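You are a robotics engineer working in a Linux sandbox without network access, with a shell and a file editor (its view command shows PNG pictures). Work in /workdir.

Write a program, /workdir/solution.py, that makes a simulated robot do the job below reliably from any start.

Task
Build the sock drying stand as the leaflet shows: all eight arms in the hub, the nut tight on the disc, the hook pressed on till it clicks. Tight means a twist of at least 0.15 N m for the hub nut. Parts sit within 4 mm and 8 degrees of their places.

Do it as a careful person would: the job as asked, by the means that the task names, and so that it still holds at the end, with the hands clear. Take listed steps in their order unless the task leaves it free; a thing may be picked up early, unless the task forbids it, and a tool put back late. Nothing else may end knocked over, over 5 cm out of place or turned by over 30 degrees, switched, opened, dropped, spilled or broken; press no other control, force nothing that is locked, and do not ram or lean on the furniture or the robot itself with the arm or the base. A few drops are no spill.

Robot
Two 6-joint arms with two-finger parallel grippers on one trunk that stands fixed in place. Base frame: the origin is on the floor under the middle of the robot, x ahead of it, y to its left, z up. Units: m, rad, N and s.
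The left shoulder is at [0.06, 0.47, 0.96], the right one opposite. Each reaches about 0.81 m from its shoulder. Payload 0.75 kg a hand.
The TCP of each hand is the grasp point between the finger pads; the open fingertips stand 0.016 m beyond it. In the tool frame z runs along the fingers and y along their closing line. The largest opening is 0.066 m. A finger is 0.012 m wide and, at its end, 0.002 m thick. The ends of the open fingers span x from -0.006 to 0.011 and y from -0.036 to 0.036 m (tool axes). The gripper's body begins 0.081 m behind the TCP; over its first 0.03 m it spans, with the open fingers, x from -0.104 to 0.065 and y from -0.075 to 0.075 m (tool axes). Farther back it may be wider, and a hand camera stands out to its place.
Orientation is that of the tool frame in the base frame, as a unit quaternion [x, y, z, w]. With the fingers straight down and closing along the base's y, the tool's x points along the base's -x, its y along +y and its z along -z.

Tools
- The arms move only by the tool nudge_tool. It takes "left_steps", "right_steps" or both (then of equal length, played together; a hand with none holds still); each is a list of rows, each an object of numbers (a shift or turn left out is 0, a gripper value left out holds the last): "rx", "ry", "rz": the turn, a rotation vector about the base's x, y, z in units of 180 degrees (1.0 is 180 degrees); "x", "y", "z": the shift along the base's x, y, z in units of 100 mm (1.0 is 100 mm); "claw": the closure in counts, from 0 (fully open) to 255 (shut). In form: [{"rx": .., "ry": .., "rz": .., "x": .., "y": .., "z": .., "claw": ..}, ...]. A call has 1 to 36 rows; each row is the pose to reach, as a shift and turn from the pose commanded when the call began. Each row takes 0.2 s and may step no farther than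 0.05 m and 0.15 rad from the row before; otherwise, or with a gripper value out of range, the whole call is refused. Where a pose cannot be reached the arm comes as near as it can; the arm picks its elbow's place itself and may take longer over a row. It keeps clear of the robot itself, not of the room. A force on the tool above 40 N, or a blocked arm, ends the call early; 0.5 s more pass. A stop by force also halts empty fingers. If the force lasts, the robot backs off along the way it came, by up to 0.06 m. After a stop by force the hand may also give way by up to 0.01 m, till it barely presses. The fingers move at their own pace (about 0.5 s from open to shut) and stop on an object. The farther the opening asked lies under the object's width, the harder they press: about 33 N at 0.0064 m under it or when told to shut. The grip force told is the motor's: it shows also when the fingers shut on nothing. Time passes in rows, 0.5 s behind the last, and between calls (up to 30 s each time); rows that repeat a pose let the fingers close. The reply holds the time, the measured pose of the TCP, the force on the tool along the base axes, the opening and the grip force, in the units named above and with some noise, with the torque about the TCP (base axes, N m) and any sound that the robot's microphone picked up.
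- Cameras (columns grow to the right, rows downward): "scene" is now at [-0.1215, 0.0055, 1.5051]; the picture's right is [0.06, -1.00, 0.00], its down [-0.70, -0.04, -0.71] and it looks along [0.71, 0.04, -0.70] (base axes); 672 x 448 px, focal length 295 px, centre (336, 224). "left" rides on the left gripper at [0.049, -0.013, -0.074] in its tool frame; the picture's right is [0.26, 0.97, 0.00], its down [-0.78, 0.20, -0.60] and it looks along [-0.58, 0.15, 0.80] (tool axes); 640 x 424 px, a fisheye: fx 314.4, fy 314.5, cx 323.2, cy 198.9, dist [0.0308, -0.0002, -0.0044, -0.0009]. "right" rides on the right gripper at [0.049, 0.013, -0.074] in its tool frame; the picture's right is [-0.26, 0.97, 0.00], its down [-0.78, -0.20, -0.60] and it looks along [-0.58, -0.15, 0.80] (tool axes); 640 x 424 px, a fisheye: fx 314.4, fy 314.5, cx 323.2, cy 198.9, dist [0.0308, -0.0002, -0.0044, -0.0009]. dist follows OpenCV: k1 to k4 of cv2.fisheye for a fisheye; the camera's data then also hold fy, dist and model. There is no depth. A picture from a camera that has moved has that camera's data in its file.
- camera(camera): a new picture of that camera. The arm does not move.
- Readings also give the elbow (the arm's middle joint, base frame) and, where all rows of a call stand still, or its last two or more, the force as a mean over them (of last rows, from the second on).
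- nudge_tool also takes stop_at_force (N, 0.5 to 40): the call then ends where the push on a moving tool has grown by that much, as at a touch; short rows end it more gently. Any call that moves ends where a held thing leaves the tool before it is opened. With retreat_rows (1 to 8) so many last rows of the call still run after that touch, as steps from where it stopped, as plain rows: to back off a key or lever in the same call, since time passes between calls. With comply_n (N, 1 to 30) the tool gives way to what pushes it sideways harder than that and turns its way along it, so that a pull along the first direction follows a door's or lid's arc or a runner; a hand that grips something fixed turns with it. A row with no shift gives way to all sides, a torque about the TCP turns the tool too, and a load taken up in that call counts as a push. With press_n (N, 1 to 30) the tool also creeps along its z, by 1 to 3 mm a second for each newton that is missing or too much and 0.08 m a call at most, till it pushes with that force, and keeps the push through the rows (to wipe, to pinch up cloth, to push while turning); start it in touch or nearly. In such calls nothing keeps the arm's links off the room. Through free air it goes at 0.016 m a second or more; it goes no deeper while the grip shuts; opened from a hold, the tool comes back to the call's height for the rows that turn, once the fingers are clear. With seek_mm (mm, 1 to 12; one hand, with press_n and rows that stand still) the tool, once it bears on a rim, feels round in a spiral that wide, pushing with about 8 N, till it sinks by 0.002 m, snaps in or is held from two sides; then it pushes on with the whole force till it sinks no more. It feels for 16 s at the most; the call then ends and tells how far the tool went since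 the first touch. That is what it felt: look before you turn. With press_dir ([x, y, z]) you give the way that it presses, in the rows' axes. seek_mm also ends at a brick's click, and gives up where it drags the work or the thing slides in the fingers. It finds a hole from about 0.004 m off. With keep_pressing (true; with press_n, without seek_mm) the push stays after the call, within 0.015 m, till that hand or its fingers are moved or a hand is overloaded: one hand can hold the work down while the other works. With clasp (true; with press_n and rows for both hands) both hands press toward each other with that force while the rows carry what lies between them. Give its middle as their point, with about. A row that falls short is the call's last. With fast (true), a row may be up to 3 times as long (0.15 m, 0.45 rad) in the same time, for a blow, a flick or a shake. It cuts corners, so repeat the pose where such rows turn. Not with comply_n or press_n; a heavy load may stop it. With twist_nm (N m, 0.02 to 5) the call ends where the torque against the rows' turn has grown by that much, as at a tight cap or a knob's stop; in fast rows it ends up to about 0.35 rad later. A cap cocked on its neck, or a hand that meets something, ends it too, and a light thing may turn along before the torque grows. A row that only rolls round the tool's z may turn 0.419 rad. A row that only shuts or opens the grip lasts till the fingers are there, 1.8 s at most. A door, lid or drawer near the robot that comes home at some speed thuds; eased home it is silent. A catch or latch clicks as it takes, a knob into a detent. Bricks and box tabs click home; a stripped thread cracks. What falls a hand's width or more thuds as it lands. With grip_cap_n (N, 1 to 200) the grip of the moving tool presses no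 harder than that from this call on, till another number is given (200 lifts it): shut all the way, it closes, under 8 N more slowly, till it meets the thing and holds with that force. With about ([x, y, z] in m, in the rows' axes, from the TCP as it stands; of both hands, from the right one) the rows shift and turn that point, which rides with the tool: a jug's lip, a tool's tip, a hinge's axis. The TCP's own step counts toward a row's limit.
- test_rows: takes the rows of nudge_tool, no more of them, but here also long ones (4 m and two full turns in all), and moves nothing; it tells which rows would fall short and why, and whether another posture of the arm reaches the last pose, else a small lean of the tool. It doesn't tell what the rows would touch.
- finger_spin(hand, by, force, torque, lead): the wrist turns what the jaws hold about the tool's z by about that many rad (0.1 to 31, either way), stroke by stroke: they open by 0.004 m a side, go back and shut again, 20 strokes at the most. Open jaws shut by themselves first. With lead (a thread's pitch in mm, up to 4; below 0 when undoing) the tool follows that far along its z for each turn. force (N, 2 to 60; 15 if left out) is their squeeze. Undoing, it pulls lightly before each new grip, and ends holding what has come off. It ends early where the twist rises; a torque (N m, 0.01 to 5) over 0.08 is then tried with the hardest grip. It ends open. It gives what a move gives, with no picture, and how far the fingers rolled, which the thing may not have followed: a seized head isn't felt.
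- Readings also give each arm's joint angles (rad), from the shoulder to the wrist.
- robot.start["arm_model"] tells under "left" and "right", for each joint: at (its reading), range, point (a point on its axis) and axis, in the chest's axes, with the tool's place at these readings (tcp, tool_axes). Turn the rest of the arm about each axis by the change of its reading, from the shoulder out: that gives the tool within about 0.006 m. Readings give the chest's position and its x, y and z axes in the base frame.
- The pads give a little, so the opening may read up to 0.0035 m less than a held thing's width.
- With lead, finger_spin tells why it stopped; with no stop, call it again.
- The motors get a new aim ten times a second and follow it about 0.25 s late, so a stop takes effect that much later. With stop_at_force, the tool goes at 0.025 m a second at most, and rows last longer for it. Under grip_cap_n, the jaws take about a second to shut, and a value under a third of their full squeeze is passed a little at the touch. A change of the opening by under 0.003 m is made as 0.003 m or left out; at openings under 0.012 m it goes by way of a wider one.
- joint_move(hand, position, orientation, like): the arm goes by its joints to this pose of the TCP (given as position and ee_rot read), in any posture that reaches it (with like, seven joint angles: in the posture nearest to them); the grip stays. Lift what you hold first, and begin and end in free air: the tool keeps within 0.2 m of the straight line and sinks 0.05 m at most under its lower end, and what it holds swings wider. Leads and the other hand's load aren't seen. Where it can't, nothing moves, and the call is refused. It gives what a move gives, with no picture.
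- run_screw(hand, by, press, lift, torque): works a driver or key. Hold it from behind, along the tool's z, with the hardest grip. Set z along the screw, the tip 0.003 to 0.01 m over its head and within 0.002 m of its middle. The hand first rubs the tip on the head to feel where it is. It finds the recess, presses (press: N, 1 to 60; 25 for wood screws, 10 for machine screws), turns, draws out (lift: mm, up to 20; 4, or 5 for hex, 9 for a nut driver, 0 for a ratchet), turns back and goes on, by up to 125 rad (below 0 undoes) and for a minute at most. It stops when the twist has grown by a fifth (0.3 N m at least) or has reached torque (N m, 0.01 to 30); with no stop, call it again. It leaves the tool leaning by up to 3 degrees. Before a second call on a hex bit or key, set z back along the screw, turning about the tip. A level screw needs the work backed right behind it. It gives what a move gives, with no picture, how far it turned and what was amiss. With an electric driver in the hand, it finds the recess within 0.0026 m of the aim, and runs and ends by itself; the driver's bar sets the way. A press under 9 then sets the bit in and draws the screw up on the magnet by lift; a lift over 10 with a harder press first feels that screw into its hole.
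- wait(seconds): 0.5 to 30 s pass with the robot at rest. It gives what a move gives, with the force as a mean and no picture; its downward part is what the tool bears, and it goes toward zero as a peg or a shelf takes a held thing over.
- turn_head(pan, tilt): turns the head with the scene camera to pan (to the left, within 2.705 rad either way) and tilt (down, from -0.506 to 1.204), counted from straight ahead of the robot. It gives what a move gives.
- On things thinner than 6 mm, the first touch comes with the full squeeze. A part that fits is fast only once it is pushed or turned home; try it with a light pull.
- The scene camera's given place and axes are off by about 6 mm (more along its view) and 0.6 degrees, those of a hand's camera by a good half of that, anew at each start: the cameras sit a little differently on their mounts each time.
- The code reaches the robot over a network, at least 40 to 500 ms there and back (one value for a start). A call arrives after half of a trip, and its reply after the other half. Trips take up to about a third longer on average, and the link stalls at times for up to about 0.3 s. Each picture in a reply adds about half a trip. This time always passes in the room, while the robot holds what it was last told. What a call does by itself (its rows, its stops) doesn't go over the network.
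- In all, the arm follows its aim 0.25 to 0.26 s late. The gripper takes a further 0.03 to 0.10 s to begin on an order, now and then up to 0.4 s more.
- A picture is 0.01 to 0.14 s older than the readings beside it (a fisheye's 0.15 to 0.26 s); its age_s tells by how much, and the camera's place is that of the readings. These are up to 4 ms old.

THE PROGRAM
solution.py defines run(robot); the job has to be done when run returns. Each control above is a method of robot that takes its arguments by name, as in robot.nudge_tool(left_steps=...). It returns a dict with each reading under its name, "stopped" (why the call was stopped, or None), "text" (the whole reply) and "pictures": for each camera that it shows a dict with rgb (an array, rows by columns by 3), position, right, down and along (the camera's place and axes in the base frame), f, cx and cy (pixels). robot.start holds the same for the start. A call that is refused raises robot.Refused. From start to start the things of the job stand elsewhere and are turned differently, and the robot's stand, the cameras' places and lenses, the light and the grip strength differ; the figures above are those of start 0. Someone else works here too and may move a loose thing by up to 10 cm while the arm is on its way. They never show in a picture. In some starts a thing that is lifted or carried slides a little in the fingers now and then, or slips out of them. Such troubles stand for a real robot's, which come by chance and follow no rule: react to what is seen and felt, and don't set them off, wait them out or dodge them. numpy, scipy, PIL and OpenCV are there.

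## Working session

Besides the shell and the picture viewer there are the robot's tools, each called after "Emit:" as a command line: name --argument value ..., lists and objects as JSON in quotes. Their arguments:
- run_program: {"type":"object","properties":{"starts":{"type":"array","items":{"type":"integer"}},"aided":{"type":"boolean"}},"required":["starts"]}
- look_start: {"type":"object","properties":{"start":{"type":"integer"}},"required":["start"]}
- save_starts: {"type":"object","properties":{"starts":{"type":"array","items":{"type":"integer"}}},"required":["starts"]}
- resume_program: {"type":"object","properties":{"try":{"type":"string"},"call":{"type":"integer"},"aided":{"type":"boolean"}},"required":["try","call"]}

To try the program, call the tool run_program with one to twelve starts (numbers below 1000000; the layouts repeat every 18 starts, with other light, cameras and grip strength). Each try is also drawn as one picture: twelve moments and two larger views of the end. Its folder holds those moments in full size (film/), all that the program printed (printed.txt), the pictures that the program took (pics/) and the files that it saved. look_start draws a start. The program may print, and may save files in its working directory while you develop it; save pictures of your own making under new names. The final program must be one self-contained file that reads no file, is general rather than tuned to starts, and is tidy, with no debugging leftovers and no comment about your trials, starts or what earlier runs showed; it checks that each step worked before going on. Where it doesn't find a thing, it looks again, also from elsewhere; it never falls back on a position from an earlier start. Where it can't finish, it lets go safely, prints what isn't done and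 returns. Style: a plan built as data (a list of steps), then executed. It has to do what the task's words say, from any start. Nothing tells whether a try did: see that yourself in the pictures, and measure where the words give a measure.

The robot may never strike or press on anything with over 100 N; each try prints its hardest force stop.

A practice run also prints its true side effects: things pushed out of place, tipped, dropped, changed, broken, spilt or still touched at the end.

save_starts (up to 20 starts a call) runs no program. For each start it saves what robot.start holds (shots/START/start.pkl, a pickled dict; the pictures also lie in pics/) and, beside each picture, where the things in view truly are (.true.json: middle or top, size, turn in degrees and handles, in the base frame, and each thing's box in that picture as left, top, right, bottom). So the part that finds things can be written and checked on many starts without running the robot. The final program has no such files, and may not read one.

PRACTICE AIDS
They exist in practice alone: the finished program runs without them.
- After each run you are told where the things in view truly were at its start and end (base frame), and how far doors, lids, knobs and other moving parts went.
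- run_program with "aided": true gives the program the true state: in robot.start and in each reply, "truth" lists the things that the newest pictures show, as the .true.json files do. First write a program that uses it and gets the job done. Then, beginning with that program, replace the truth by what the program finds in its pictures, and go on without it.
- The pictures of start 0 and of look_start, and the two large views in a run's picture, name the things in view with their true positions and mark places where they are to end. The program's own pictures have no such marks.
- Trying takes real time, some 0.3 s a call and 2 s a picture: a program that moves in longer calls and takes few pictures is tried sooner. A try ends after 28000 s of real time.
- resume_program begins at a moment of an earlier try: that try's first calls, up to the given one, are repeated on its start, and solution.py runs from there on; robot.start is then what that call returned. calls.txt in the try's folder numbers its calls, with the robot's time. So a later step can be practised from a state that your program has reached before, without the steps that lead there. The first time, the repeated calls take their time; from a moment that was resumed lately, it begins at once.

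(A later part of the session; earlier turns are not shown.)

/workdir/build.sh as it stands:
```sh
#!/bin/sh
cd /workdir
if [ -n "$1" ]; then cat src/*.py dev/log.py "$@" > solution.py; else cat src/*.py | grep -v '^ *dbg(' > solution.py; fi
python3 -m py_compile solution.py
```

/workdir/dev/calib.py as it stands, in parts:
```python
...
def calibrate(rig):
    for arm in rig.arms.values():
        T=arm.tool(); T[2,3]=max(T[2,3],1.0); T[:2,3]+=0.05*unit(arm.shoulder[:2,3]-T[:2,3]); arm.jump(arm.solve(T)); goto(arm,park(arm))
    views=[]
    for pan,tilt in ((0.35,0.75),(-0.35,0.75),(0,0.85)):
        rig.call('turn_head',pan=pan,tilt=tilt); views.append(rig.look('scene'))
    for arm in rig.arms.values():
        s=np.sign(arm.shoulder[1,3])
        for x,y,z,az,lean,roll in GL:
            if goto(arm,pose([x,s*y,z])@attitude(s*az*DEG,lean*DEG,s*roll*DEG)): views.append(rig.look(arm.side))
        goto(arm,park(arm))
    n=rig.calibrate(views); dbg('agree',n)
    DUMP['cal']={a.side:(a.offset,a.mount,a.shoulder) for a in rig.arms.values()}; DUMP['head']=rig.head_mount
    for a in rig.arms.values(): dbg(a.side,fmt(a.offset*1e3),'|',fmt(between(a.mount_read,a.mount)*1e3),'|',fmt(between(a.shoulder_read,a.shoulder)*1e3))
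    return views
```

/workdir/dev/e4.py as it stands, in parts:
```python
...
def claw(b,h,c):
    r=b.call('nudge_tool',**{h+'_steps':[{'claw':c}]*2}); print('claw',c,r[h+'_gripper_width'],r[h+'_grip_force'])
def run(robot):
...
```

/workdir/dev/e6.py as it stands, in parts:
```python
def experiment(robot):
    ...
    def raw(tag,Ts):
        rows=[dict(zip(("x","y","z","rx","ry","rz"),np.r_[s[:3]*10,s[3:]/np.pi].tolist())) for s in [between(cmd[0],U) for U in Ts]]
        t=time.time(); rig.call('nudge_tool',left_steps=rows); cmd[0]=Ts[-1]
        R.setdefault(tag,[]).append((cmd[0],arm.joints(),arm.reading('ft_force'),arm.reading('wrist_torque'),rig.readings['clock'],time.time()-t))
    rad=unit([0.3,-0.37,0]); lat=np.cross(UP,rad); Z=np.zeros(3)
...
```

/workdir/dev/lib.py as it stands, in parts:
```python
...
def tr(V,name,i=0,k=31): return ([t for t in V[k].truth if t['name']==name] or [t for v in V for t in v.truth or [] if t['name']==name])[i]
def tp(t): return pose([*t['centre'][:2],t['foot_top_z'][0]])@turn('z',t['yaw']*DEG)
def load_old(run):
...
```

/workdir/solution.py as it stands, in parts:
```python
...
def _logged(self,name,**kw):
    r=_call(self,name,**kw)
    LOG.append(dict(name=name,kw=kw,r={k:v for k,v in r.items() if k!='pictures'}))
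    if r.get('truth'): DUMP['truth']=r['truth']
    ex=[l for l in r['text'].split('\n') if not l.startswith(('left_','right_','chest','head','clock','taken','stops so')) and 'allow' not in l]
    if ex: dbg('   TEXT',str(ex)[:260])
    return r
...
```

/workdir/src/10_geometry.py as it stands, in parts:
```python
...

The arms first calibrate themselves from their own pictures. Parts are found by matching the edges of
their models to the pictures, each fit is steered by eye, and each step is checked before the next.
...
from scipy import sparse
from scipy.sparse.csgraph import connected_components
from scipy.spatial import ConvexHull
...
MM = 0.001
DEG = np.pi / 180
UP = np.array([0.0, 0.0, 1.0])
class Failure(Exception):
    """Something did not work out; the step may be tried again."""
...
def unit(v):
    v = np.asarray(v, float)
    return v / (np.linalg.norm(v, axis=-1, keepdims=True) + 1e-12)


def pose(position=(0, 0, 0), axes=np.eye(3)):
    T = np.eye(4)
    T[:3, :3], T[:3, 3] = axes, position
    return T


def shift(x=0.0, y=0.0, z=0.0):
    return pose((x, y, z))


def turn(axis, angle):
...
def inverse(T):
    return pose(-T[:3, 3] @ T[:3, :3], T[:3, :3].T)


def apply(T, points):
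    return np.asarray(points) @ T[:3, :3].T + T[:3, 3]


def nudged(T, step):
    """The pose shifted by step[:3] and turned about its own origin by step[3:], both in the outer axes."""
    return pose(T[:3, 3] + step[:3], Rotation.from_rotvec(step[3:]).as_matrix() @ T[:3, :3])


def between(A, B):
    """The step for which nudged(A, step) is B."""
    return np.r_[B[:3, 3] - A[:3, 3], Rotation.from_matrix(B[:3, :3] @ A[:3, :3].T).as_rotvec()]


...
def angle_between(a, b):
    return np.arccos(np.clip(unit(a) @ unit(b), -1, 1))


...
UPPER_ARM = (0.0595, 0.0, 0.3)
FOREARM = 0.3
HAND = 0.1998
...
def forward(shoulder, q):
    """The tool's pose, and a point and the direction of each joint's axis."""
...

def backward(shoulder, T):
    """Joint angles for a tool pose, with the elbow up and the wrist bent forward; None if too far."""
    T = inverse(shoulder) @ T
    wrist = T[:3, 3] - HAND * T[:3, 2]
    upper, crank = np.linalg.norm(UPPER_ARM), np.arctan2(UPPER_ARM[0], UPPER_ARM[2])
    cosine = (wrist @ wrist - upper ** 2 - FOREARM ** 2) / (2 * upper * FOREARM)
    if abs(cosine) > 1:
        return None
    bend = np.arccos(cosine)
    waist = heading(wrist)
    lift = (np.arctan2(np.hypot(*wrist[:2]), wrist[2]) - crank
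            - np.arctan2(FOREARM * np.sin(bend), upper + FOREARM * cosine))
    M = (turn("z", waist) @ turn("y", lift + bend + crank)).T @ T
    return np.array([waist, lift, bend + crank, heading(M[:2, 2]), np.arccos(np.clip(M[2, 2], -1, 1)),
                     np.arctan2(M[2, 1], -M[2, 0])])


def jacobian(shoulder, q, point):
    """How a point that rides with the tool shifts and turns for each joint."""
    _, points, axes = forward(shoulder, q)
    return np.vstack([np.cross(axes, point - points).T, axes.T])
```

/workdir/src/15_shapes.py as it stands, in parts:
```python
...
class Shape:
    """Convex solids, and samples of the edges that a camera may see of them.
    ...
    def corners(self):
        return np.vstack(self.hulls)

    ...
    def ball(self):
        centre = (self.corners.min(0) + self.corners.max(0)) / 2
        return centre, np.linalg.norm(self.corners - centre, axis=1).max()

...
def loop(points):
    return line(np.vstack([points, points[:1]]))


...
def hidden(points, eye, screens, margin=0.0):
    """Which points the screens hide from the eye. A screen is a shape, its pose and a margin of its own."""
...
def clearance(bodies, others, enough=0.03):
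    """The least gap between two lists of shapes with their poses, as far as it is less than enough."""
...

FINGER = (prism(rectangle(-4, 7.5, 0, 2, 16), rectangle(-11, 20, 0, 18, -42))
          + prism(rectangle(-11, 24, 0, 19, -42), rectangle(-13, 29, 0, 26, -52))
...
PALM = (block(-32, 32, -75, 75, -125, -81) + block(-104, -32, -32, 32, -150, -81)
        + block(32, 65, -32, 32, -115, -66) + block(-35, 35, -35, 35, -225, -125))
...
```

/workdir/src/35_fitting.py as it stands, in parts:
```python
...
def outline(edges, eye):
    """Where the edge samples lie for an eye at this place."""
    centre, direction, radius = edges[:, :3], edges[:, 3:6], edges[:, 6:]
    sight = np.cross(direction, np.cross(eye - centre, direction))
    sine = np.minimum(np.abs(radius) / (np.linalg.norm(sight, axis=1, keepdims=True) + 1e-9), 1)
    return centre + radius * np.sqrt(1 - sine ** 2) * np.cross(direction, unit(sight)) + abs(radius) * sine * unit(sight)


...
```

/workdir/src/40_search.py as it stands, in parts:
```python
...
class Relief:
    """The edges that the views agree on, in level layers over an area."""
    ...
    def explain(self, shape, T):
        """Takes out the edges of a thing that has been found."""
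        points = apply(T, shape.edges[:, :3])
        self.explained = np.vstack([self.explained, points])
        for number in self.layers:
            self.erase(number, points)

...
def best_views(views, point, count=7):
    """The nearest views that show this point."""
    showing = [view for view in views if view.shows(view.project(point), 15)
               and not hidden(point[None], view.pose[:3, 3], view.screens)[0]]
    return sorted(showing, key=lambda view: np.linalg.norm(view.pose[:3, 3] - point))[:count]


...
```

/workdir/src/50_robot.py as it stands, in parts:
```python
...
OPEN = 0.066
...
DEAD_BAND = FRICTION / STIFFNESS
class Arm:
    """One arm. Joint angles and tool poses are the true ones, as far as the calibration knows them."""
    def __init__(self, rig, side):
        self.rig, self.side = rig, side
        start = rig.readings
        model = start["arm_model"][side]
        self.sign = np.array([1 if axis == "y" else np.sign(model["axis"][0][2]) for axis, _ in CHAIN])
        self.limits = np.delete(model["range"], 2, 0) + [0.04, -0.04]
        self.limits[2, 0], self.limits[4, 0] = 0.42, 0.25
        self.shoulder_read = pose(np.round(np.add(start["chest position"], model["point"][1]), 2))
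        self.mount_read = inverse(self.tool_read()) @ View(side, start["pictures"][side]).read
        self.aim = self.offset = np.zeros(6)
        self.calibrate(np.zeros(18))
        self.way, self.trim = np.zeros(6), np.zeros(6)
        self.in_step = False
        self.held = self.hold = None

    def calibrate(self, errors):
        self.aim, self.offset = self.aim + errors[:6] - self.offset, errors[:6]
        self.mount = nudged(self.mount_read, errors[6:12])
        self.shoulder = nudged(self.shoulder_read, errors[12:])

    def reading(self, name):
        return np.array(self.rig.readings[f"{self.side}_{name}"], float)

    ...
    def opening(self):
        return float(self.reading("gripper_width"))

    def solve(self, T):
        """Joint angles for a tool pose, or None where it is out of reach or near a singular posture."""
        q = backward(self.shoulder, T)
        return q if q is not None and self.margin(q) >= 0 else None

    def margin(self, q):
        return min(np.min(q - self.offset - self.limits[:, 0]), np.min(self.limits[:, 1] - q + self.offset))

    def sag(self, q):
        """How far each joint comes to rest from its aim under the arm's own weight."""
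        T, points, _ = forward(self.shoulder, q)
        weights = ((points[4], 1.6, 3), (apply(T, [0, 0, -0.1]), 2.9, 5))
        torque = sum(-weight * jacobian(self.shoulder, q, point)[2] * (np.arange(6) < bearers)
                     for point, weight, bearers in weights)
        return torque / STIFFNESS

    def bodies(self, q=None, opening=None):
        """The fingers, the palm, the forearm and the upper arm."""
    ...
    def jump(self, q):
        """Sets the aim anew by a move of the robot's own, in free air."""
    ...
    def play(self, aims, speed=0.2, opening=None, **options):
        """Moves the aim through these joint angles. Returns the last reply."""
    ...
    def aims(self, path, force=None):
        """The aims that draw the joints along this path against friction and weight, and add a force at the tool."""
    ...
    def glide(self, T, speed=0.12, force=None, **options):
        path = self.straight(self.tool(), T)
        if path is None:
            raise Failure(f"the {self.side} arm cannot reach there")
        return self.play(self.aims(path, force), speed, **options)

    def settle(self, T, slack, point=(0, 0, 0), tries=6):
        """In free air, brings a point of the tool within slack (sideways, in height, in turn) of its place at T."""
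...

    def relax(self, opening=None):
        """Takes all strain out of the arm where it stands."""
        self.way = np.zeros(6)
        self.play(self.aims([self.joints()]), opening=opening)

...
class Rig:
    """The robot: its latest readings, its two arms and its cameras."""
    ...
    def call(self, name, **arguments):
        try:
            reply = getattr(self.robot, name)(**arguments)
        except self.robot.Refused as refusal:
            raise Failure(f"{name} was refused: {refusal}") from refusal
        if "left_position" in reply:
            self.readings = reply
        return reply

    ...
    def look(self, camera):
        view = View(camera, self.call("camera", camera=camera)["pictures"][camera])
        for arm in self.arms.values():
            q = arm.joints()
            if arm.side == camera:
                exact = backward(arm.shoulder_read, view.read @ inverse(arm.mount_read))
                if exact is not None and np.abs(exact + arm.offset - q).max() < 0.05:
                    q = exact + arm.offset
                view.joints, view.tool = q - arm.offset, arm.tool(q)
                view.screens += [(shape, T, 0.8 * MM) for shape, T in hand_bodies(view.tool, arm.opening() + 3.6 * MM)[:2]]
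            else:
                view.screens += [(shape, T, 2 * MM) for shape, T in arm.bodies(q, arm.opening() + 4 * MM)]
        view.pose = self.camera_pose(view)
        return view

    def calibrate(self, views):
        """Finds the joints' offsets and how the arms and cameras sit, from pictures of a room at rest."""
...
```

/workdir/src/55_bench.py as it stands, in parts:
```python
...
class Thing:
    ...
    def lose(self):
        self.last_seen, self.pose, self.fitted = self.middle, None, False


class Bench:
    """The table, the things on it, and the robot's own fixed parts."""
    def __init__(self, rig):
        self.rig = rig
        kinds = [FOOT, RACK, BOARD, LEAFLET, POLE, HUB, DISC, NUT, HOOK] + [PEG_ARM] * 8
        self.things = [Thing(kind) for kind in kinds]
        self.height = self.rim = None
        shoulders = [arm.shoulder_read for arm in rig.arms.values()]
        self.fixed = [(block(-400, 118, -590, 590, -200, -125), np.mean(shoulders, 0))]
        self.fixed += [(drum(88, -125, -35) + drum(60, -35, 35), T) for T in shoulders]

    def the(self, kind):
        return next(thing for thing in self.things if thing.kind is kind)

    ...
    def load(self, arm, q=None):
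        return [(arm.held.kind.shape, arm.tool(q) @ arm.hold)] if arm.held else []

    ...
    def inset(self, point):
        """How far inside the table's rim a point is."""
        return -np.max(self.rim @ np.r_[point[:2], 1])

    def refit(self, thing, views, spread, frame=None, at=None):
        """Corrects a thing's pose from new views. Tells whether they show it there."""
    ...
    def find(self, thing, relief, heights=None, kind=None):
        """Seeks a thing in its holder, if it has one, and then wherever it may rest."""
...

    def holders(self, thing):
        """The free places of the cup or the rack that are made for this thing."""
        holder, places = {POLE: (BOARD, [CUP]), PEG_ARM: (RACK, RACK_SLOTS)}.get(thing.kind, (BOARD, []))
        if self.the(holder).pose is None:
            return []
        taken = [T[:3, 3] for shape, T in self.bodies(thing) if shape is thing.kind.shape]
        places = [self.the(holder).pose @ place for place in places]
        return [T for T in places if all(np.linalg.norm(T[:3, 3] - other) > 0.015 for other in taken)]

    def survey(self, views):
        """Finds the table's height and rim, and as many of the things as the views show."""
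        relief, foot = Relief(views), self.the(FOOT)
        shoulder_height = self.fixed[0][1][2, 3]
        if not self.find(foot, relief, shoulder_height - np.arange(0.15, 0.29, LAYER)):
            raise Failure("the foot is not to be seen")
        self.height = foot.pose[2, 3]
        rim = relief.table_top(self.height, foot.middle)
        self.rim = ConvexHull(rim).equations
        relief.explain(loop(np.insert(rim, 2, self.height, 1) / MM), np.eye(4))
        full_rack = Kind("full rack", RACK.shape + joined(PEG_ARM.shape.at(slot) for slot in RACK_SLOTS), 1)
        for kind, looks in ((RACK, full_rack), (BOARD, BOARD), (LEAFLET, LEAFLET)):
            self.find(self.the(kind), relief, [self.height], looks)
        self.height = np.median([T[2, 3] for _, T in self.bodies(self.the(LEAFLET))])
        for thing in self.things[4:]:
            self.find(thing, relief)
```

```bash
cd /workdir && python3 - <<'E'
s=open('src/10_geometry.py').read()
a=s.index("def backward("); b=s.index("def jacobian(")
s=s[:a]+'''def backward(shoulder, T):
    """Joint angles for one or many tool poses, with the elbow up and the wrist bent forward; NaN if too far."""
    T = inverse(shoulder) @ T
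    x, y, z = np.moveaxis(T[..., :3, 3] - HAND * T[..., :3, 2], -1, 0)
    upper, crank = np.linalg.norm(UPPER_ARM), np.arctan2(UPPER_ARM[0], UPPER_ARM[2])
    cosine = (x ** 2 + y ** 2 + z ** 2 - upper ** 2 - FOREARM ** 2) / (2 * upper * FOREARM)
    bend = np.arccos(np.where(np.abs(cosine) <= 1, cosine, np.nan))
    waist = np.arctan2(y, x)
    slope = np.arctan2(np.hypot(x, y), z) + bend - np.arctan2(FOREARM * np.sin(bend), upper + FOREARM * cosine)
    c, s, C, S = (f(angle)[..., None] for angle in (waist, slope) for f in (np.cos, np.sin))
    outward, sideways = c * T[..., 0, :3] + s * T[..., 1, :3], c * T[..., 1, :3] - s * T[..., 0, :3]
    under, ahead = C * outward - S * T[..., 2, :3], S * outward + C * T[..., 2, :3]
    return np.stack([waist, slope - bend - crank, bend + crank, np.arctan2(sideways[..., 2], under[..., 2]),
                     np.arccos(np.clip(ahead[..., 2], -1, 1)), np.arctan2(ahead[..., 1], -ahead[..., 0])], -1)


'''+s[b:]
open('src/10_geometry.py','w').write(s)
s=open('src/50_robot.py').read()
s=s.replace("return q if q is not None and self.margin(q) >= 0 else None","return q if self.margin(q) >= 0 else None")
s=s.replace("        return min(np.min(q - self.offset - self.limits[:, 0]), np.min(self.limits[:, 1] - q + self.offset))\n",'''        """How far the nearest joint is from its limit."""
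        return np.minimum(q - self.offset - self.limits[:, 0], self.limits[:, 1] - q + self.offset).min(-1)

    def strain(self, T):
        """How awkward tool poses are for the arm: about 0 if easy, 1 near a limit, infinite beyond."""
        margin = self.margin(backward(self.shoulder, T))
        return np.where(margin > 0.04, np.exp((0.1 - margin) / 0.12), np.inf)
''')
s=s.replace("if exact is not None and np.abs","if np.abs").replace("0.42, 0.25","0.38, 0.25")
s=s.replace('''    def relax(''','''    def wiggle(self, point, reach, twist=0.0, rows=12):
        """Rubs a point of the tool to and fro over a level patch, mostly from the wrist, and keeps up any push."""
        q = self.joints()
        where = apply(self.tool(q), point)
        outward = unit((where - self.shoulder[:3, 3]) * [1, 1, 0])
        scale = 1 / np.array([0.2 * MM] * 3 + [0.05, 0.05, 0.005])
        J = scale[:, None] * jacobian(self.shoulder, q, where)
        solver = np.linalg.solve(J.T @ J + np.diag(np.array([0.03, 0.003, 0.003, 0.02, 0.05, 0.05]) ** -2), J.T * scale)
        beat = np.arange(rows)
        stroke, sweep = (-1.0) ** beat, np.sin(2 * np.pi * (beat + 1) / (rows + 1))
        steps = np.c_[reach * (np.outer(stroke, outward) + 2 * np.outer(sweep, np.cross(UP, outward))),
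                      np.outer(twist * np.sin(beat * np.pi / 2), UP)]
        moves = steps @ solver.T
        share = np.tanh(np.abs(moves).max(0) / 0.003) ** 2
        centre = self.aim - share * self.way * DEAD_BAND
        self.way = self.way * (1 - share)
        self.play(list(centre + moves + share * np.tanh(moves / 0.001) * DEAD_BAND) + [centre])

    def relax(''')
open('src/50_robot.py','w').write(s)
E
cat > src/60_moves.py <<'E'
# ---------------------------------------------------------------- getting about

DOWN = np.diag([-1.0, 1, -1, 1])


def attitude(azimuth, lean=0.0, roll=0.0):
    """The tool's axes with the fingers down, then leant so that they point toward the azimuth."""
    return turn("z", azimuth) @ turn("y", -lean) @ DOWN @ turn("z", roll)


def beside_shoulder(arm, ahead, inward, up, azimuth, lean, roll):
    """A tool pose from the shoulder, mirrored for the right arm (m and degrees)."""
    side = np.sign(arm.shoulder_read[1, 3])
    return arm.shoulder_read @ shift(ahead, -side * inward, up) @ attitude(*DEG * np.r_[side * azimuth, lean, side * roll])


PARKED = (0.21, -0.12, 0.14, 30, 0, 0)
GLANCES = [(0.30, -0.04, 0.11, -25, 22, 0), (0.40, 0.03, 0.04, -60, 30, 0), (0.34, -0.03, 0.04, -120, 30, -60),
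           (0.19, 0.42, 0.04, -90, 20, -100), (0.24, 0.22, 0.04, -40, 35, -80), (0.36, 0.37, 0.06, -40, 35, -25),
           (0.30, 0.35, 0.03, 0, -15, 0), (0.39, 0.17, 0.03, -30, -15, 0), (0.16, 0.29, 0.16, -10, 20, -10),
           (0.45, 0.08, 0.07, -10, 5, 10), (0.38, 0.17, 0.12, -10, 25, 30), (0.34, 0.25, 0.09, -30, 10, 60),
           (0.42, 0.11, 0.04, 0, 35, 95), (0.28, 0.22, 0.04, 80, 30, 110)]


class Mover:
    """Moves the arms about the bench without touching anything, and looks for things."""

    def __init__(self, robot):
        self.rig = Rig(robot)
        self.arms = list(self.rig.arms.values())
        self.bench = Bench(self.rig)

    def other(self, arm):
        return self.arms[1 - self.arms.index(arm)]

    def get_bearings(self):
        """Looks at the room from many sides, well above the table, to calibrate the robot and find the things."""
        def go(arm, place):
            arm.play(arm.aims([arm.solve(beside_shoulder(arm, *place))] * 2), 0.24)

        for arm in self.arms:
            q = arm.joints()
            arm.jump(np.r_[q[0], q[1] - 0.2, q[2:] + [0.1, 0, 0.1, 0]])
            go(arm, PARKED)
        views = []
        for pan, tilt in ((0.35, 0.75), (-0.35, 0.75), (0, 0.85)):
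            self.rig.call("turn_head", pan=pan, tilt=tilt)
            views.append(self.rig.look("scene"))
        for arm in self.arms:
            for place in GLANCES:
                go(arm, place)
                views.append(self.rig.look(arm.side))
            go(arm, PARKED)
        agreeing = self.rig.calibrate(views)
        dbg('agree', agreeing, *[fmt(np.r_[a.offset, between(a.mount_read, a.mount), between(a.shoulder_read, a.shoulder)] * 1e3, '%.0f') + ';' for a in self.arms])
        if np.median(agreeing) < 30:
            raise Failure("the pictures do not agree with each other")
        self.bench.survey(views)

    def room(self, arm, q, opening, others, enough=0.03):
        """How clear the arm and its load are at these joint angles."""
        *hand, forearm, upper = arm.bodies(q, opening)
        hand += self.bench.load(arm, q)
        return self.bench.room(hand + [forearm], others, clearance(hand, [upper], enough))

    def travel(self, arm, T, opening=None):
        """Brings the tool to a pose by a clear way: straight through the joints, or over what is between."""
        start, goal = arm.joints(), arm.solve(T)
        if goal is None:
            raise Failure(f"the {arm.side} arm cannot reach there")
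        width = max(arm.opening(), opening or 0)
        others = self.bench.bodies() + self.other(arm).bodies() + self.bench.load(self.other(arm))
        ends = [(q, self.room(arm, q, width, others)) for q in (start, goal)]
        lever = np.array([0.55, 0.55, 0.45, 0.25, 0.25, 0.13])

        def clear(a, b):
            for q in np.linspace(a, b, int(np.linalg.norm((b - a) * lever) / 0.025) + 2)[1:]:
                need = min([0.028] + [gap - MM + 0.15 * np.linalg.norm((q - end) * lever) for end, gap in ends])
                if self.room(arm, q, width, others) < need:
                    return False
            return True

        stops = np.array([start, goal] + self.retreats(arm, start) + self.retreats(arm, goal))
        lengths = np.linalg.norm((stops[:, None] - stops) * lever, axis=2) + 0.02
        is_clear = functools.cache(lambda a, b: clear(stops[a], stops[b]))
        while True:
            toward = shortest_path(lengths, indices=1, return_predecessors=True)[1]
            if toward[0] < 0:
                raise Failure(f"the {arm.side} arm has no clear way")
            route = [0]
            while route[-1] != 1:
                route.append(toward[route[-1]])
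            blocked = next((leg for leg in itertools.pairwise(route) if not is_clear(*leg)), None)
            if blocked is None:
                break
            lengths[blocked] = lengths[blocked[::-1]] = np.inf
        dbg('   travel', arm.side, route, fmt(goal, '%.2f'), 'room', fmt([e[1] * 1e3 for e in ends], '%.0f'))
        arm.trim = np.zeros(6)
        arm.play(arm.aims(stops[route[1:]]), 0.16 if arm.held else 0.22, opening)

    @staticmethod
    def retreats(arm, q):
        """Postures with the wrist higher or nearer than at q, and the hand turned the same way if it can be."""
        wrist = forward(np.eye(4), q)[1][4]
        postures = []
        for rise, share in ((0.05, 1), (0.1, 0.95), (0.17, 0.85), (0.26, 0.7), (0.34, 0.55), (0.05, 0.7), (0.16, 0.55)):
            radius = max(share * np.linalg.norm(wrist[:2]), 0.2)
            raised = backward(np.eye(4), shift(radius, 0, wrist[2] + rise + HAND))
            posture = np.r_[q[0], raised[1:3], q[3], q[4] + np.cos(q[3]) * np.sum(q[1:3] - raised[1:3]), q[5]]
            if np.isfinite(posture).all():
                postures.append(np.clip(posture, *(arm.limits.T + arm.offset + [[0.03], [-0.03]])))
        return postures

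    def park(self, arm):
        T = beside_shoulder(arm, *PARKED)
        if np.linalg.norm(between(arm.tool(), T)) > 0.1:
            self.travel(arm, T, None if arm.held else OPEN)
        if not arm.in_step:
            arm.jump(arm.solve(T))

    def viewpoints(self, arm, point, elevations, distances, keep_from=(), also=()):
        """Tool poses, with their costs and the best first, from which the hand's camera sees the point."""
        sight = unit([-0.25, -6 * arm.mount[1, 3], 1])
        sideways = unit(np.cross(sight, [1, 0, 0]))
        eye_to_tool = inverse(pose(arm.mount[:3, 3], np.c_[np.cross(sideways, sight), sideways, sight]))
        ways = list(itertools.product(range(0, 360, 15), enumerate(elevations), enumerate(distances), range(0, 360, 60)))
        poses = np.array([pose(point) @ attitude(azimuth * DEG, (90 - elevation) * DEG, roll * DEG) @ shift(z=-distance)
                          for azimuth, (_, elevation), (_, distance), roll in ways]) @ eye_to_tool
        joints = backward(arm.shoulder, poses)
        costs = (arm.strain(poses) + [0.4 * way[1][0] + 0.3 * way[2][0] for way in ways]
                 + 0.25 * np.nan_to_num(np.abs(joints - arm.joints()).max(1)))
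        busy = self.other(arm).bodies() + list(keep_from)
        others = self.bench.bodies() + busy + self.bench.load(self.other(arm))
        screens = [(shape, T, 0) for shape, T in others]
        for k in np.argsort(costs)[:np.isfinite(costs).sum()]:
            eye = apply(poses[k], arm.mount[:3, 3])
            near = np.array([point, *also]) + 0.045 * unit(eye - point)
            if not hidden(near, eye, screens, 3 * MM).any() and self.room(arm, joints[k], OPEN, others) > 0.025:
                yield costs[k], poses[k]

    def watch(self, arm, point, elevations=(60, 45, 75, 30), distances=(0.17, 0.22, 0.3), **wishes):
        """Points an empty hand's camera at the point. Tells whether it could."""
        for _, T in itertools.islice(self.viewpoints(arm, point, elevations, distances, **wishes), 0, 12, 4):
            try:
                self.travel(arm, T, OPEN)
                return True
            except Failure as failure:
                print(f"Looking from elsewhere, as {failure}.")
        return False

    def nearer_arm(self, point):
        return min(self.arms, key=lambda arm: np.linalg.norm(point - arm.shoulder[:3, 3]) + bool(arm.held))

    def inspect(self, thing, spread, arm=None, point=None):
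        """Takes a close look at a thing. Tells whether it is about where it should be."""
        point = thing.middle if point is None else point
        arm = arm or self.nearer_arm(point)
        self.park(self.other(arm))
        return self.watch(arm, point) and self.bench.refit(thing, [self.rig.look(arm.side)], spread)

    def seek(self, thing):
        """Looks for a thing whose place is not known: first where it was last seen, then all over the table."""
        height, views = self.bench.height, []
        spots = [np.array([x, y, height]) for x in (0.34, 0.56) for y in (-0.42, -0.16, 0.1, 0.36)]
        if thing.last_seen is not None:
            spots.sort(key=lambda spot: np.linalg.norm(spot - thing.last_seen))
            spots.insert(0, np.r_[thing.last_seen[:2], height])
        for spot in spots:
            arm = self.nearer_arm(spot)
            self.park(self.other(arm))
            eyes = []
            for _, T in self.viewpoints(arm, spot, (62, 50, 75), (0.3, 0.36)):
                eye = apply(T, arm.mount[:3, 3])
                if all(np.linalg.norm(eye - other) > 0.15 for other in eyes):
                    eyes.append(eye)
                    self.travel(arm, T, OPEN)
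                    views.append(self.rig.look(arm.side))
                if len(eyes) == 3:
                    break
            if eyes and self.bench.find_near(thing, views, spot):
                return
        raise Failure(f"the {thing.kind.name} is nowhere to be seen")


E
sed -i 's/import connected_components/import connected_components, shortest_path/' src/10_geometry.py
python3 - <<'E'
s=open('/workdir/src/55_bench.py').read()
s=s.replace('''    def holders(''','''    def find_near(self, thing, views, spot):
        relief = Relief(best_views(views, spot, 6) or views, spot[:2] + np.array([[-0.2], [0.2]]))
        for shape, T in self.bodies(thing) + [(self.table_edge, np.eye(4))]:
            relief.explain(shape, T)
        return self.find(thing, relief)

    def holders(''')
s=s.replace('''        self.rim = ConvexHull(rim).equations
        relief.explain(loop(np.insert(rim, 2, self.height, 1) / MM), np.eye(4))
''','''        self.rim, self.table_edge = ConvexHull(rim).equations, loop(np.insert(rim, 2, self.height, 1) / MM)
        relief.explain(self.table_edge, np.eye(4))
''').replace("self.height = self.rim = None","self.height = self.rim = self.table_edge = None")
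open('/workdir/src/55_bench.py','w').write(s)
E
cat > src/65_handling.py <<'E'
# ---------------------------------------------------------------- taking and putting down

@dataclasses.dataclass(eq=False)
class Grip:
    """A way to hold a thing: the tool's pose in it, the width between the pads, and how much it is disliked."""
    pose: np.ndarray
    width: float
    cost: float


def grips(place, width, azimuths, leans, depth, cost, skews=(0,)):
    """Grips of a place that lies depth beyond the tool's point (mm and degrees). A lean above 0 has the camera below."""
    return [Grip(pose(np.multiply(place, MM)) @ turn("z", azimuth * DEG) @ turn("x", skew * DEG)
                 @ attitude(0, lean * DEG) @ shift(z=-depth * MM), width * MM, cost(lean) + (skew / 5) ** 2)
            for azimuth in azimuths for lean in leans for skew in skews]


SQUARE, ROUND, FLATS = range(0, 360, 90), range(0, 360, 15), np.arange(22.5, 360, 45)
LEANS = range(-120, 121, 10)
GRIPS = {
    FOOT: grips((0, 0, 44), 40, ROUND, (-60, -50, -40, 40, 50, 60), -3, lambda lean: 0),
    POLE: grips((0, 0, 130), 16, SQUARE, LEANS, 0, lambda lean: ((lean + 25) / 60) ** 2 + (lean > 10)),
    HUB: grips((0, 0, 50), 58, ROUND, LEANS, 3, lambda lean: ((lean + 15) / 70) ** 2),
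    PEG_ARM: grips((20, 0, 8), 8, (0,), range(-50, 51, 5), 9, lambda lean: (lean / 25) ** 2, (-9, -6, -3, 0, 3, 6, 9)),
    DISC: grips((0, 0, 6.5), 54, ROUND, range(-60, 61, 5), 12, lambda lean: (lean / 50) ** 2),
    NUT: grips((0, 0, 10), 29, FLATS, LEANS, 10, lambda lean: (lean / 50) ** 2),
    HOOK: grips((0, 0, 9), 18, (90, 270), [a for a in LEANS if abs(a) >= 50], 10, lambda lean: ((abs(lean) - 60) / 50) ** 2),
}
PULL_OUT = {FOOT: 0.0, POLE: 0.035, PEG_ARM: 0.07}
STAND_OFF = 0.045


def jaw_gap(width):
    """How far the fingers open to go round something of this width."""
    return min(1.3 * width + 0.01, OPEN)


class Site:
    """Poses at which a thing is to be taken or left, and what each grip of each arm costs there."""

    def __init__(self, mover, thing, poses, rise, choices):
        self.mover, self.thing, self.poses, self.rise, self.choices = mover, thing, poses, rise, choices
        tools = np.array(poses) @ np.array([grip.pose for grip in choices])[:, None]
        self.tools = np.array([tools, tools @ shift(z=-STAND_OFF), shift(z=rise) @ tools])
        low = (tools[..., 2, :3] @ PALM.corners.T).min(-1) + tools[..., 2, 3] < mover.bench.height + 6 * MM
        self.costs = np.array([arm.strain(self.tools).max(0) + np.where(low, np.inf, 0) for arm in mover.arms])
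        self.checked = np.zeros(self.costs.shape, bool)

    def check(self, index):
        """Adds to a cost how tight the place is for the hand. Tells whether that had been done already."""
        if self.checked[index]:
            return True
        arm, grip, bench = self.mover.arms[index[0]], self.choices[index[1]], self.mover.bench
        others, own = bench.bodies(self.thing), [(self.thing.kind.shape, self.poses[index[2]])]
        postures = [arm.bodies(arm.solve(T), jaw_gap(grip.width)) for T in self.tools[:, index[1], index[2]]]
        fingers = min(bench.room(bodies[:2], others, 0.004) for bodies in postures)
        rest = min([bench.room(bodies[2:4], others, clearance(bodies[:3], bodies[4:])) for bodies in postures]
                   + [clearance(postures[0][2:3], own)])
        cramped = fingers < -1.5 * MM or rest < 6 * MM
        self.costs[index] += np.inf if cramped else 0.3 * np.exp(-fingers / MM) + 3 * np.exp(-rest / 0.008)
        self.checked[index] = True
        return False


def best_carry(start, end):
    """The cheapest arm and grip that suit both sites: (cost, arm's number, grip's number, pose numbers), or None."""
    liking = np.array([grip.cost for grip in start.choices])
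    while True:
        total = liking + start.costs.min(2) + end.costs.min(2)
        way = np.unravel_index(total.argmin(), total.shape)
        if not np.isfinite(total[way]):
            return None
        picks = [site.costs[way].argmin() for site in (start, end)]
        if start.check((*way, picks[0])) and end.check((*way, picks[1])):
            return total[way], *way, picks


class Handler(Mover):
    """Takes things, carries them and puts them down."""

    def site(self, thing, poses, rise=None, choices=None):
        rise = PULL_OUT.get(thing.kind, 0.03) if rise is None else rise
        return Site(self, thing, poses, rise, choices or GRIPS[thing.kind])

    def grasp(self, arm, thing, grip):
        """Closes the fingers on a thing, after a last look at it from just before it."""
        dbg('grasp', thing.kind.name, arm.side, 'lean %.0f' % (angle_between(grip.pose[:3, 2], -UP) / DEG), 'x up %.2f' % grip.pose[2, 0], 'cost %.1f' % grip.cost)
        self.park(self.other(arm))
        self.travel(arm, thing.pose @ grip.pose @ shift(z=-STAND_OFF), jaw_gap(grip.width))
        turning = min(0.06, 2 * MM / thing.kind.shape.ball[1])
        spread = [2.5 * MM, 2.5 * MM, 1.5 * MM, 0.012, 0.012, turning if thing.kind.sides else 0.001]
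        if not self.bench.refit(thing, [self.rig.look(arm.side)], spread):
            thing.lose()
            raise Failure(f"the {thing.kind.name} is not where it was")
        T, tips = thing.pose @ grip.pose, (0, 0, 0.01)
        arm.glide(T @ shift(z=-0.024))
        arm.settle(T @ shift(z=-0.024), (1.5 * MM, 2.5 * MM, 0.03), tips)
        arm.glide(T @ shift(z=-0.001), 0.06)
        arm.settle(T, (1.2 * MM, 1.2 * MM, 0.03), tips, tries=2)
        arm.grip(0)
        dbg('   shut', arm.opening(), arm.reading('grip_force'), fmt(1e3 * between(T, arm.tool())))
        if not -4 * MM < arm.opening() - grip.width < 3 * MM:
            self.let_go(arm, grip.width)
            raise Failure(f"the fingers did not close on the {thing.kind.name}")
        arm.held, arm.hold = thing, inverse(grip.pose)

    def take(self, arm, thing, grip):
        self.grasp(arm, thing, grip)
        arm.glide(shift(z=PULL_OUT.get(thing.kind, 0.03)) @ arm.tool(), 0.07)
        self.see_hold(arm, [self.rig.look(arm.side)])

    def see_hold(self, arm, views):
        """Finds how the held thing sits in the fingers now."""
        thing, tool = arm.held, views[0].tool
        thing.pose = tool @ arm.hold
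        for looseness in (1, 4):
            spread = np.array([1.5 * MM * looseness, 0.5 * MM, 1.5 * MM * looseness, 0.01, 0.04 * looseness, 0.01])
            found = arm.opening() > 2 * MM and self.bench.refit(thing, views, spread, tool @ shift(z=0.008))
            if found:
                arm.hold = inverse(tool) @ thing.pose
                return found
        raise Failure(f"the {thing.kind.name} is not to be seen in the fingers")

    def let_go(self, arm, width=None):
        """Opens the fingers without strain on what they hold, and draws them back."""
        if arm.held:
            arm.held.pose = arm.tool() @ arm.hold
        gap = jaw_gap(width or arm.opening())
        arm.held = None
        arm.relax(gap)
        tool = arm.tool()
        away = next((T for T in (tool @ shift(z=-d) for d in (STAND_OFF, 0.03, 0.02)) if arm.solve(T) is not None), tool)
        arm.glide(away)

    def free_spots(self, thing, radius, margin):
        """Places of the table at which a disc of this radius lies clear of the rest, with the gap that is left."""
        bench = self.bench
        spots = np.array([(x, y, bench.height) for x in np.arange(0.24, 0.7, 0.01) for y in np.arange(-0.6, 0.6, 0.01)])
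        gaps = np.array([bench.inset(spot) for spot in spots])
        for shape, T in bench.bodies(thing):
            gaps = np.minimum(gaps, footprint_gap(shape, T, spots))
        return spots[gaps > radius + margin], gaps[gaps > radius + margin] - radius

    def fetch(self, thing, goals, rise, choices=None):
        """Takes a thing so that it can be brought to one of the goals, by way of the table if need be."""
        for _ in range(3):
            if thing.pose is None:
                self.seek(thing)
            start, end = self.site(thing, [thing.pose], None, choices), self.site(thing, goals, rise, choices)
            direct = best_carry(start, end)
            dbg('fetch', thing.kind.name, direct)
            relay = None if direct and direct[0] < 3 else self.best_relay(thing, end)
            if direct and (not relay or direct[0] < relay[0] + 2):
                self.take(self.arms[direct[1]], thing, start.choices[direct[2]])
                return self.arms[direct[1]]
            if not relay:
                break
            _, arm, grip, rest = relay
            self.take(arm, thing, grip)
            self.put_down(arm, rest)
        raise Failure(f"no grip brings the {thing.kind.name} to its place")

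    def resting_poses(self, thing):
        """Poses in which a thing may be left on the table for a while."""
        spots, gaps = self.free_spots(thing, thing.kind.shape.ball[1], 0.012)
        far = np.max([np.linalg.norm((spots - arm.shoulder[:3, 3])[:, :2], axis=1) for arm in self.arms], 0)
        chosen = []
        for spot in spots[np.argsort(far - np.minimum(gaps, 0.05))]:
            if len(chosen) < 8 and all(np.linalg.norm(spot - other) > 0.06 for other in chosen):
                chosen.append(spot)
        rests = {POLE: POLE.rests[1:], HOOK: HOOK.rests[:2]}.get(thing.kind, thing.kind.rests[:1])
        return [pose(spot) @ turn("z", yaw * DEG) @ rest for spot in chosen for yaw in range(0, 360, 20) for rest in rests]

    def best_relay(self, thing, end):
        """The best way to put a thing down so that it can be taken anew for the site: (cost, arm, grip, pose)."""
        start, rests = self.site(thing, [thing.pose]), self.resting_poses(thing)
        leave, retake = self.site(thing, rests), self.site(thing, rests, None, end.choices)
        while True:
            legs = [(np.array([grip.cost for grip in far.choices]) + far.costs.min(2))[..., None] + near.costs
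                    for near, far in ((leave, start), (retake, end))]
            total = sum(leg.min((0, 1)) for leg in legs)
            k = total.argmin()
            if not np.isfinite(total[k]):
                return None
            first, second = (np.unravel_index(leg[..., k].argmin(), leg.shape[:2]) for leg in legs)
            if (start.check((*first, 0)) and end.check((*second, end.costs[second].argmin()))
                    and leave.check((*first, k)) and retake.check((*second, k))):
                dbg('relay', total[k], first, second, fmt(rests[k][:3, 3] * 1e3))
                return total[k], self.arms[first[0]], start.choices[first[1]], rests[k]

    def put_down(self, arm, rest):
        T = rest @ inverse(arm.hold)
        self.travel(arm, shift(z=0.03) @ T)
        self.see_hold(arm, [self.rig.look(arm.side)])
        T = rest @ inverse(arm.hold)
        arm.glide(shift(z=0.008) @ T)
        arm.settle(shift(z=0.008) @ T, (3 * MM, 2 * MM, 0.03))
        arm.glide(shift(z=-0.003) @ T, 0.03)
        self.let_go(arm)


E
cat >> src/15_shapes.py <<'E'
E
python3 - <<'E'
s=open('/workdir/src/15_shapes.py').read()
s=s.replace('''FINGER = (prism''','''def footprint_gap(shape, T, points):
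    """How far, seen from above, the points lie outside a shape's convex outline."""
    sides = ConvexHull(apply(T, shape.corners)[:, :2]).equations
    return (points[..., :2] @ sides[:, :2].T + sides[:, 2]).max(-1)


FINGER = (prism''',1)
open('/workdir/src/15_shapes.py','w').write(s)
E
cat > src/70_building.py <<'E'
# ---------------------------------------------------------------- building the stand

@dataclasses.dataclass
class Joint:
    """How a part goes onto the stand. Its seats are poses in the base, all equally good."""
    part: Kind
    base: Kind
    seats: list
    tip: tuple
    depth: float
    force: float
    watched: bool = False
    grips: list = None


def turned(T, count):
    return [T @ turn("z", 2 * np.pi * k / count) for k in range(count)]


POLE_IN_FOOT = Joint(POLE, FOOT, turned(shift(z=0.016), 4), (0, 0, 0), 0.045, 12)
HUB_ON_POLE = Joint(HUB, POLE, turned(shift(z=0.115), 4), (0, 0, 0), 0.035, 12, watched=True)
ARM_IN_HUB = [Joint(PEG_ARM, HUB, [T @ shift(x=0.0194)], (0, 0, -0.017), 0.017, 6) for T in turned(shift(z=0.0614), 8)]
DISC_ON_HUB = Joint(DISC, HUB, turned(shift(z=0.075), 24), (0, 0, 0), 0.022, 3)
EASY_REACH = 0.525


class Builder(Handler):
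    """Puts the stand together."""

    def working_spot(self):
        """Where the foot should stand: in easy reach of the arm at the rack, and as near as can be to the other."""
        bench, foot, rack = self.bench, self.bench.the(FOOT), self.bench.the(RACK)
        spots, _ = self.free_spots(foot, 0.075, 0.008)
        way = foot.pose[:3, 3] + np.linspace(0.2, 1, 9)[:, None, None] * (spots - foot.pose[:3, 3])
        near = self.nearer_arm(rack.middle)
        own, other = (np.linalg.norm((spots - arm.shoulder[:3, 3])[:, :2], axis=1) for arm in (near, self.other(near)))
        cost = (8 * np.maximum(own - EASY_REACH, 0) + np.maximum(other - EASY_REACH, 0)
                + 0.15 * np.linalg.norm(spots - foot.pose[:3, 3], axis=1) + 2 * np.maximum(0.3 - spots[:, 0], 0))
        for thing in bench.things:
            if thing is not foot and thing.pose is not None:
                gaps = footprint_gap(thing.kind.shape, thing.pose, way)
                wanted = 0.11 if thing.kind in (RACK, BOARD, PEG_ARM) else 0.21
                cost += 2 * np.maximum(wanted - gaps[-1], 0) + 10 * (gaps.min(0) < 0.085)
        return spots[cost.argmin()]

    def place_foot(self):
        """Slides the foot, which is too heavy to lift, to the working spot."""
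        foot, spot = self.bench.the(FOOT), self.working_spot()
        dbg('foot from', fmt(foot.pose[:3, 3] * 1e3), 'to', fmt(spot * 1e3), [np.linalg.norm((spot - a.shoulder[:3, 3])[:2]).round(3) for a in self.arms])
        if np.linalg.norm((spot - foot.pose[:3, 3])[:2]) > 0.015:
            goals = [pose(spot, foot.pose[:3, :3]) @ turn("z", angle) for angle in (0, -0.3, 0.3)]
            carry = best_carry(self.site(foot, [foot.pose]), self.site(foot, goals))
            if not carry:
                raise Failure("no grip suits the foot")
            arm = self.arms[carry[1]]
            self.grasp(arm, foot, GRIPS[FOOT][carry[2]])
            try:
                self.drag(arm, goals[carry[3][1]])
            finally:
                self.let_go(arm, 0.04)
        if not self.inspect(foot, [4 * MM, 4 * MM, MM, 0.004, 0.004, 0.25], point=apply(foot.pose, [0, 0, 0.05])):
            foot.lose()
            raise Failure("the foot is not where it was left")
        if np.linalg.norm((spot - foot.pose[:3, 3])[:2]) > 0.018:
            raise Failure("the foot has not got to the working spot")

    @staticmethod
    def drag(arm, goal):
        start, pull = arm.tool(), 5.0
        whole = between(start, goal @ inverse(arm.hold)) * [1, 1, 0, 0, 0, 1]
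        for _ in range(30):
            here = arm.tool()[:3, 3]
            left = (start[:3, 3] + whole[:3] - here) * [1, 1, 0]
            if np.linalg.norm(left) < 0.007 or pull > 24:
                return
            stride = min(0.025, 0.7 * np.linalg.norm(left))
            T = nudged(start, whole * np.clip(1 - (np.linalg.norm(left) - stride) / np.linalg.norm(whole[:3]), 0, 1))
            T[:2, 3] = (here + stride * unit(left))[:2]
            arm.glide(T, 0.07, pull * unit(left))
            lag = stride - (arm.tool()[:3, 3] - here) @ unit(left)
            dbg('   drag', '%.1f' % pull, fmt(left * 1e3), 'lag %.1f' % (lag * 1e3), fmt(between(T, arm.tool()) * 1e3), arm.reading('ft_force'), arm.opening())
            pull += np.clip(150 * lag, -2, 2) + 0.7 * (lag > 0.8 * stride)

    def see_joint(self, arm, joint, helper):
        """Finds the held part and the part that is to take it, as the carrying arm sees them from where it is."""
        views = [self.rig.look(hand.side) for hand in (arm, helper) if hand]
        views[0].stray = 0.2 * MM
        if helper:
            views[1].stray = 2 * MM
        for view, stray in zip(views, self.see_hold(arm, views).strays):
            view.pose, view.stray = pose(-stray) @ view.pose, 0.3 * MM
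        base = self.bench.the(joint.base)
        mouth = pose(apply(base.pose @ joint.seats[0], np.add(joint.tip, joint.depth * UP)))
        if not self.bench.refit(base, views, [2 * MM, 2 * MM, 1.5 * MM, 0.006, 0.006, 0.03], mouth):
            raise Failure(f"the {base.kind.name} is not where it was")

    def line_up(self, arm, joint):
        """Brings the held part just over its seat. Returns the tool's pose for the part at home."""
        base, thing = self.bench.the(joint.base), arm.held
        held = [Grip(inverse(arm.hold), arm.opening(), 0)]
        site = self.site(thing, [base.pose @ seat for seat in joint.seats], joint.depth + 0.018, held)
        site.costs[1 - self.arms.index(arm)] = np.inf
        carry = best_carry(site, site)
        if not carry:
            raise Failure(f"the {thing.kind.name} cannot be fitted as it is held")
        seat = joint.seats[carry[3][0]]

        def hover(gap):
            return base.pose @ seat @ shift(z=joint.depth + gap) @ inverse(arm.hold)

        self.travel(arm, hover(0.018))
        helper = self.other(arm)
        lowest = arm.bodies(arm.solve(hover(-joint.depth)), jaw_gap(arm.opening()))
        if not (joint.watched and self.watch(helper, apply(hover(0) @ arm.hold, joint.tip), (15, 25, 35), keep_from=lowest)):
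            helper = None
        self.see_joint(arm, joint, helper)
        arm.glide(hover(0.009), 0.05)
        arm.settle(hover(0.004), (MM, 1.5 * MM, 0.02), apply(arm.hold, joint.tip))
        self.see_joint(arm, joint, helper)
        arm.settle(hover(0.003), (0.5 * MM, 1.5 * MM, 0.015), apply(arm.hold, joint.tip))
        return hover(-joint.depth)

    def push_home(self, arm, joint, home):
        """Lowers the part, feels for the opening if it stands on the rim, and pushes it in."""
        tip = apply(arm.hold, joint.tip)

        def offset():
            dbg('      offset', fmt(1e3 * between(home @ pose(tip), arm.tool() @ pose(tip))), arm.reading('ft_force'))
            return apply(arm.tool(), tip) - apply(home, tip)

        arm.glide(shift(z=joint.depth - 0.007) @ home, 0.02)
        reaches = [1.5 * MM, 2 * MM, 2.5 * MM, 3.2 * MM]
        while offset()[2] > joint.depth - 0.0035:
            if not reaches:
                arm.glide(shift(z=joint.depth + 0.015) @ home)
                raise Failure(f"the {joint.part.name} does not find its way in")
            arm.wiggle(tip, reaches.pop(0), 0.02)
        dbg('   entered after', 4 - len(reaches))
        home = pose(offset() * [1, 1, 0]) @ home
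        arm.glide(shift(z=-0.003) @ home, 0.04)
        for force in np.linspace(0, joint.force, 3):
            if offset()[2] < 1.2 * MM:
                break
            arm.glide(shift(z=-0.003) @ home, force=-force * UP)
            arm.wiggle(tip, MM, 0.015, rows=6)
        offset()

    def mount(self, joint, thing=None):
        thing, base = thing or self.bench.the(joint.part), self.bench.the(joint.base)
        arm = next((arm for arm in self.arms if arm.held is thing), None)
        arm = arm or self.fetch(thing, [base.pose @ seat for seat in joint.seats], joint.depth + 0.018, joint.grips)
        home = self.line_up(arm, joint)
        self.push_home(arm, joint, home)
        self.let_go(arm)
        self.bench.refit(thing, [self.rig.look(arm.side)], [1.5 * MM, 1.5 * MM, 3 * MM, 0.01, 0.01, 0.03])
        dbg('   seated', fmt(1e3 * min((between(base.pose @ s, thing.pose) for s in joint.seats), key=np.linalg.norm)))
        thing.fitted = True


E
cat > dev/log.py <<'E'
import pickle, time, traceback, base64, zlib
np.set_printoptions(precision=4, suppress=True, linewidth=200, legacy='1.25')
fmt=lambda v,k='%5.1f':' '.join(k%x for x in np.ravel(v))
LOG=[]; TXT=[]; VIEWS=[]; DUMP={'marks':{}}; CLOCK=[0]; RESUME=None
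def dbg(*a): TXT.append(f'[{len(LOG)} v{len(VIEWS)-1} {CLOCK[0]:.0f}s] '+' '.join(str(x) for x in a))
def note(views,kind,found):
    for k,v in enumerate(views): v.fits.append((kind.name,inverse(v.pose)@(found.pose if found.strays is None else pose(found.strays[k])@found.pose),found.merit))
    return ''
_print=print
def print(*a): dbg('PRINT',*a); _print(str(a[0])[:110])
_call=Rig.call
def _logged(self,name,**kw):
    try: r=_call(self,name,**kw)
    except Failure: LOG.append(dict(name=name,kw=kw,r={})); raise
    LOG.append(dict(name=name,kw=kw,r={k:v for k,v in r.items() if k!='pictures'})); CLOCK[0]=r.get('clock',CLOCK[0])
    if r.get('truth'): DUMP['truth']=r['truth']
    ex=[l for l in r['text'].split('\n') if not l.startswith(('left_','right_','chest','head','clock','taken','stops so')) and 'allow' not in l]
    if ex: dbg('   TEXT',str(ex)[:300])
    return r
Rig.call=_logged
_look=Rig.look
def _looked(self,c):
    v=_look(self,c); v.truth=LOG[-1]['r'].get('truth'); v.call=len(LOG); v.n=len(VIEWS); v.fits=[]; v.hands=[(a.tool(),a.opening()) for a in self.arms.values()]; VIEWS.append(v)
    for old in VIEWS[-60:-59]: old.__dict__.pop('slopes',None)
    return v
Rig.look=_looked
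_play=Arm.play
def _played(self,*a,**k):
    try: return _play(self,*a,**k)
    finally:
        if LOG: LOG[-1].update(side=self.side,aim=self.aim.copy(),q=self.joints(),sag=self.sag(self.joints()),way=self.way.copy())
Arm.play=_played
_init=Mover.__init__
def _inited(self,robot):
    global W
    W=self
    if RESUME is None: DUMP['start']={k:(v if k!='pictures' else {c:{**p,'rgb':np.zeros((1,1,3))} for c,p in v.items()}) for k,v in robot.start.items()}; return _init(self,robot)
    S=pickle.loads(zlib.decompress(base64.b64decode(RESUME))); DUMP['start']=S['start']; DUMP['base']=0
    class R: start=S['start']
    _init(self,R); self.rig.robot=robot; restore(self,S)
    if 'left_position' in robot.start: self.rig.readings=robot.start
Mover.__init__=_inited
def restore(w,S):
    w.rig.readings=S['readings']; w.rig.head_mount=S['head']; b=w.bench; b.height,b.rim=S['height'],S['rim']; b.table_edge=Shape([],S['edge'].astype(float))
    for t,d in zip(b.things,S['things']): t.__dict__.update(d)
    for a,d in zip(w.arms,S['arms']): a.__dict__.update(d); a.held=None if d['held'] is None else b.things[d['held']]
def mark(name):
    b=W.bench; dbg('MARK',name)
    if b.rim is None: return
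    DUMP['marks'][name]=pickle.loads(pickle.dumps(dict(call=len(LOG),start=DUMP['start'],readings={k:v for k,v in W.rig.readings.items() if k not in('pictures','truth')},head=W.rig.head_mount,height=b.height,rim=b.rim,edge=b.table_edge.edges[::2].astype(np.float16),
        things=[{k:v for k,v in t.__dict__.items() if k!='kind'} for t in b.things],
        arms=[{**{k:v for k,v in a.__dict__.items() if k not in('rig','limits')},'held':a.held and b.things.index(a.held)} for a in W.arms])))
def save():
    open('dbg.txt','w').write('\n'.join(TXT)+'\n')
    DUMP['cal']={a.side:(a.offset,a.mount,a.shoulder) for a in W.arms}
    vs=[{k:x for k,x in v.__dict__.items() if k in ('camera','rgb','focal','centre','fisheye','read','pose','joints','tool','truth','call','n','hands','fits')} for v in VIEWS]
    for v in vs: v['rgb']=cv2.imencode('.jpg',v['rgb'],[cv2.IMWRITE_JPEG_QUALITY,97,cv2.IMWRITE_JPEG_SAMPLING_FACTOR,cv2.IMWRITE_JPEG_SAMPLING_FACTOR_444])[1].tobytes()
    pickle.dump(dict(log=LOG,views=vs,dump=DUMP),open('log.pkl','wb'))
def truth(*names):
    for t in DUMP.get('truth',[]):
        if any(n in t['name'] for n in names) and t['foot_top_z'][1]>0.85 or t['name'] in names: dbg('   TRUTH',t['name'],t['centre'],t['yaw'],t['tilt'],t['foot_top_z'])
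experiment=globals().get('run')
def run(robot):
    t0=time.time()
    try: experiment(robot)
    except BaseException: dbg(traceback.format_exc()); _print(traceback.format_exc()[-500:])
    finally: mark('end'); dbg('cpu',time.process_time(),'wall',time.time()-t0); save()
E
cat > dev/e7.py <<'E'
def experiment(robot):
    w=Builder(robot)
    w.get_bearings(); mark('bearings')
    w.place_foot(); truth('sock stand foot'); mark('foot')
    w.mount(POLE_IN_FOOT); truth('sock stand foot','pole'); mark('pole')
E
cat > dev/resume.py <<'E'
import sys,pickle,zlib,base64
run,name=sys.argv[1:3]
S=pickle.load(open(f'/workdir/runs/{run}/log.pkl','rb'))['dump']['marks'][name]
open('/workdir/dev/state.py','w').write('RESUME=%r\nFROM=%r\n'%(base64.b64encode(zlib.compress(pickle.dumps(S))).decode(),name)); print('call',S['call'])
E
./build.sh dev/e7.py; df -h /workdir | tail -1
```

```text
/dev/vda        252G  2.0G   80G   3% /
```

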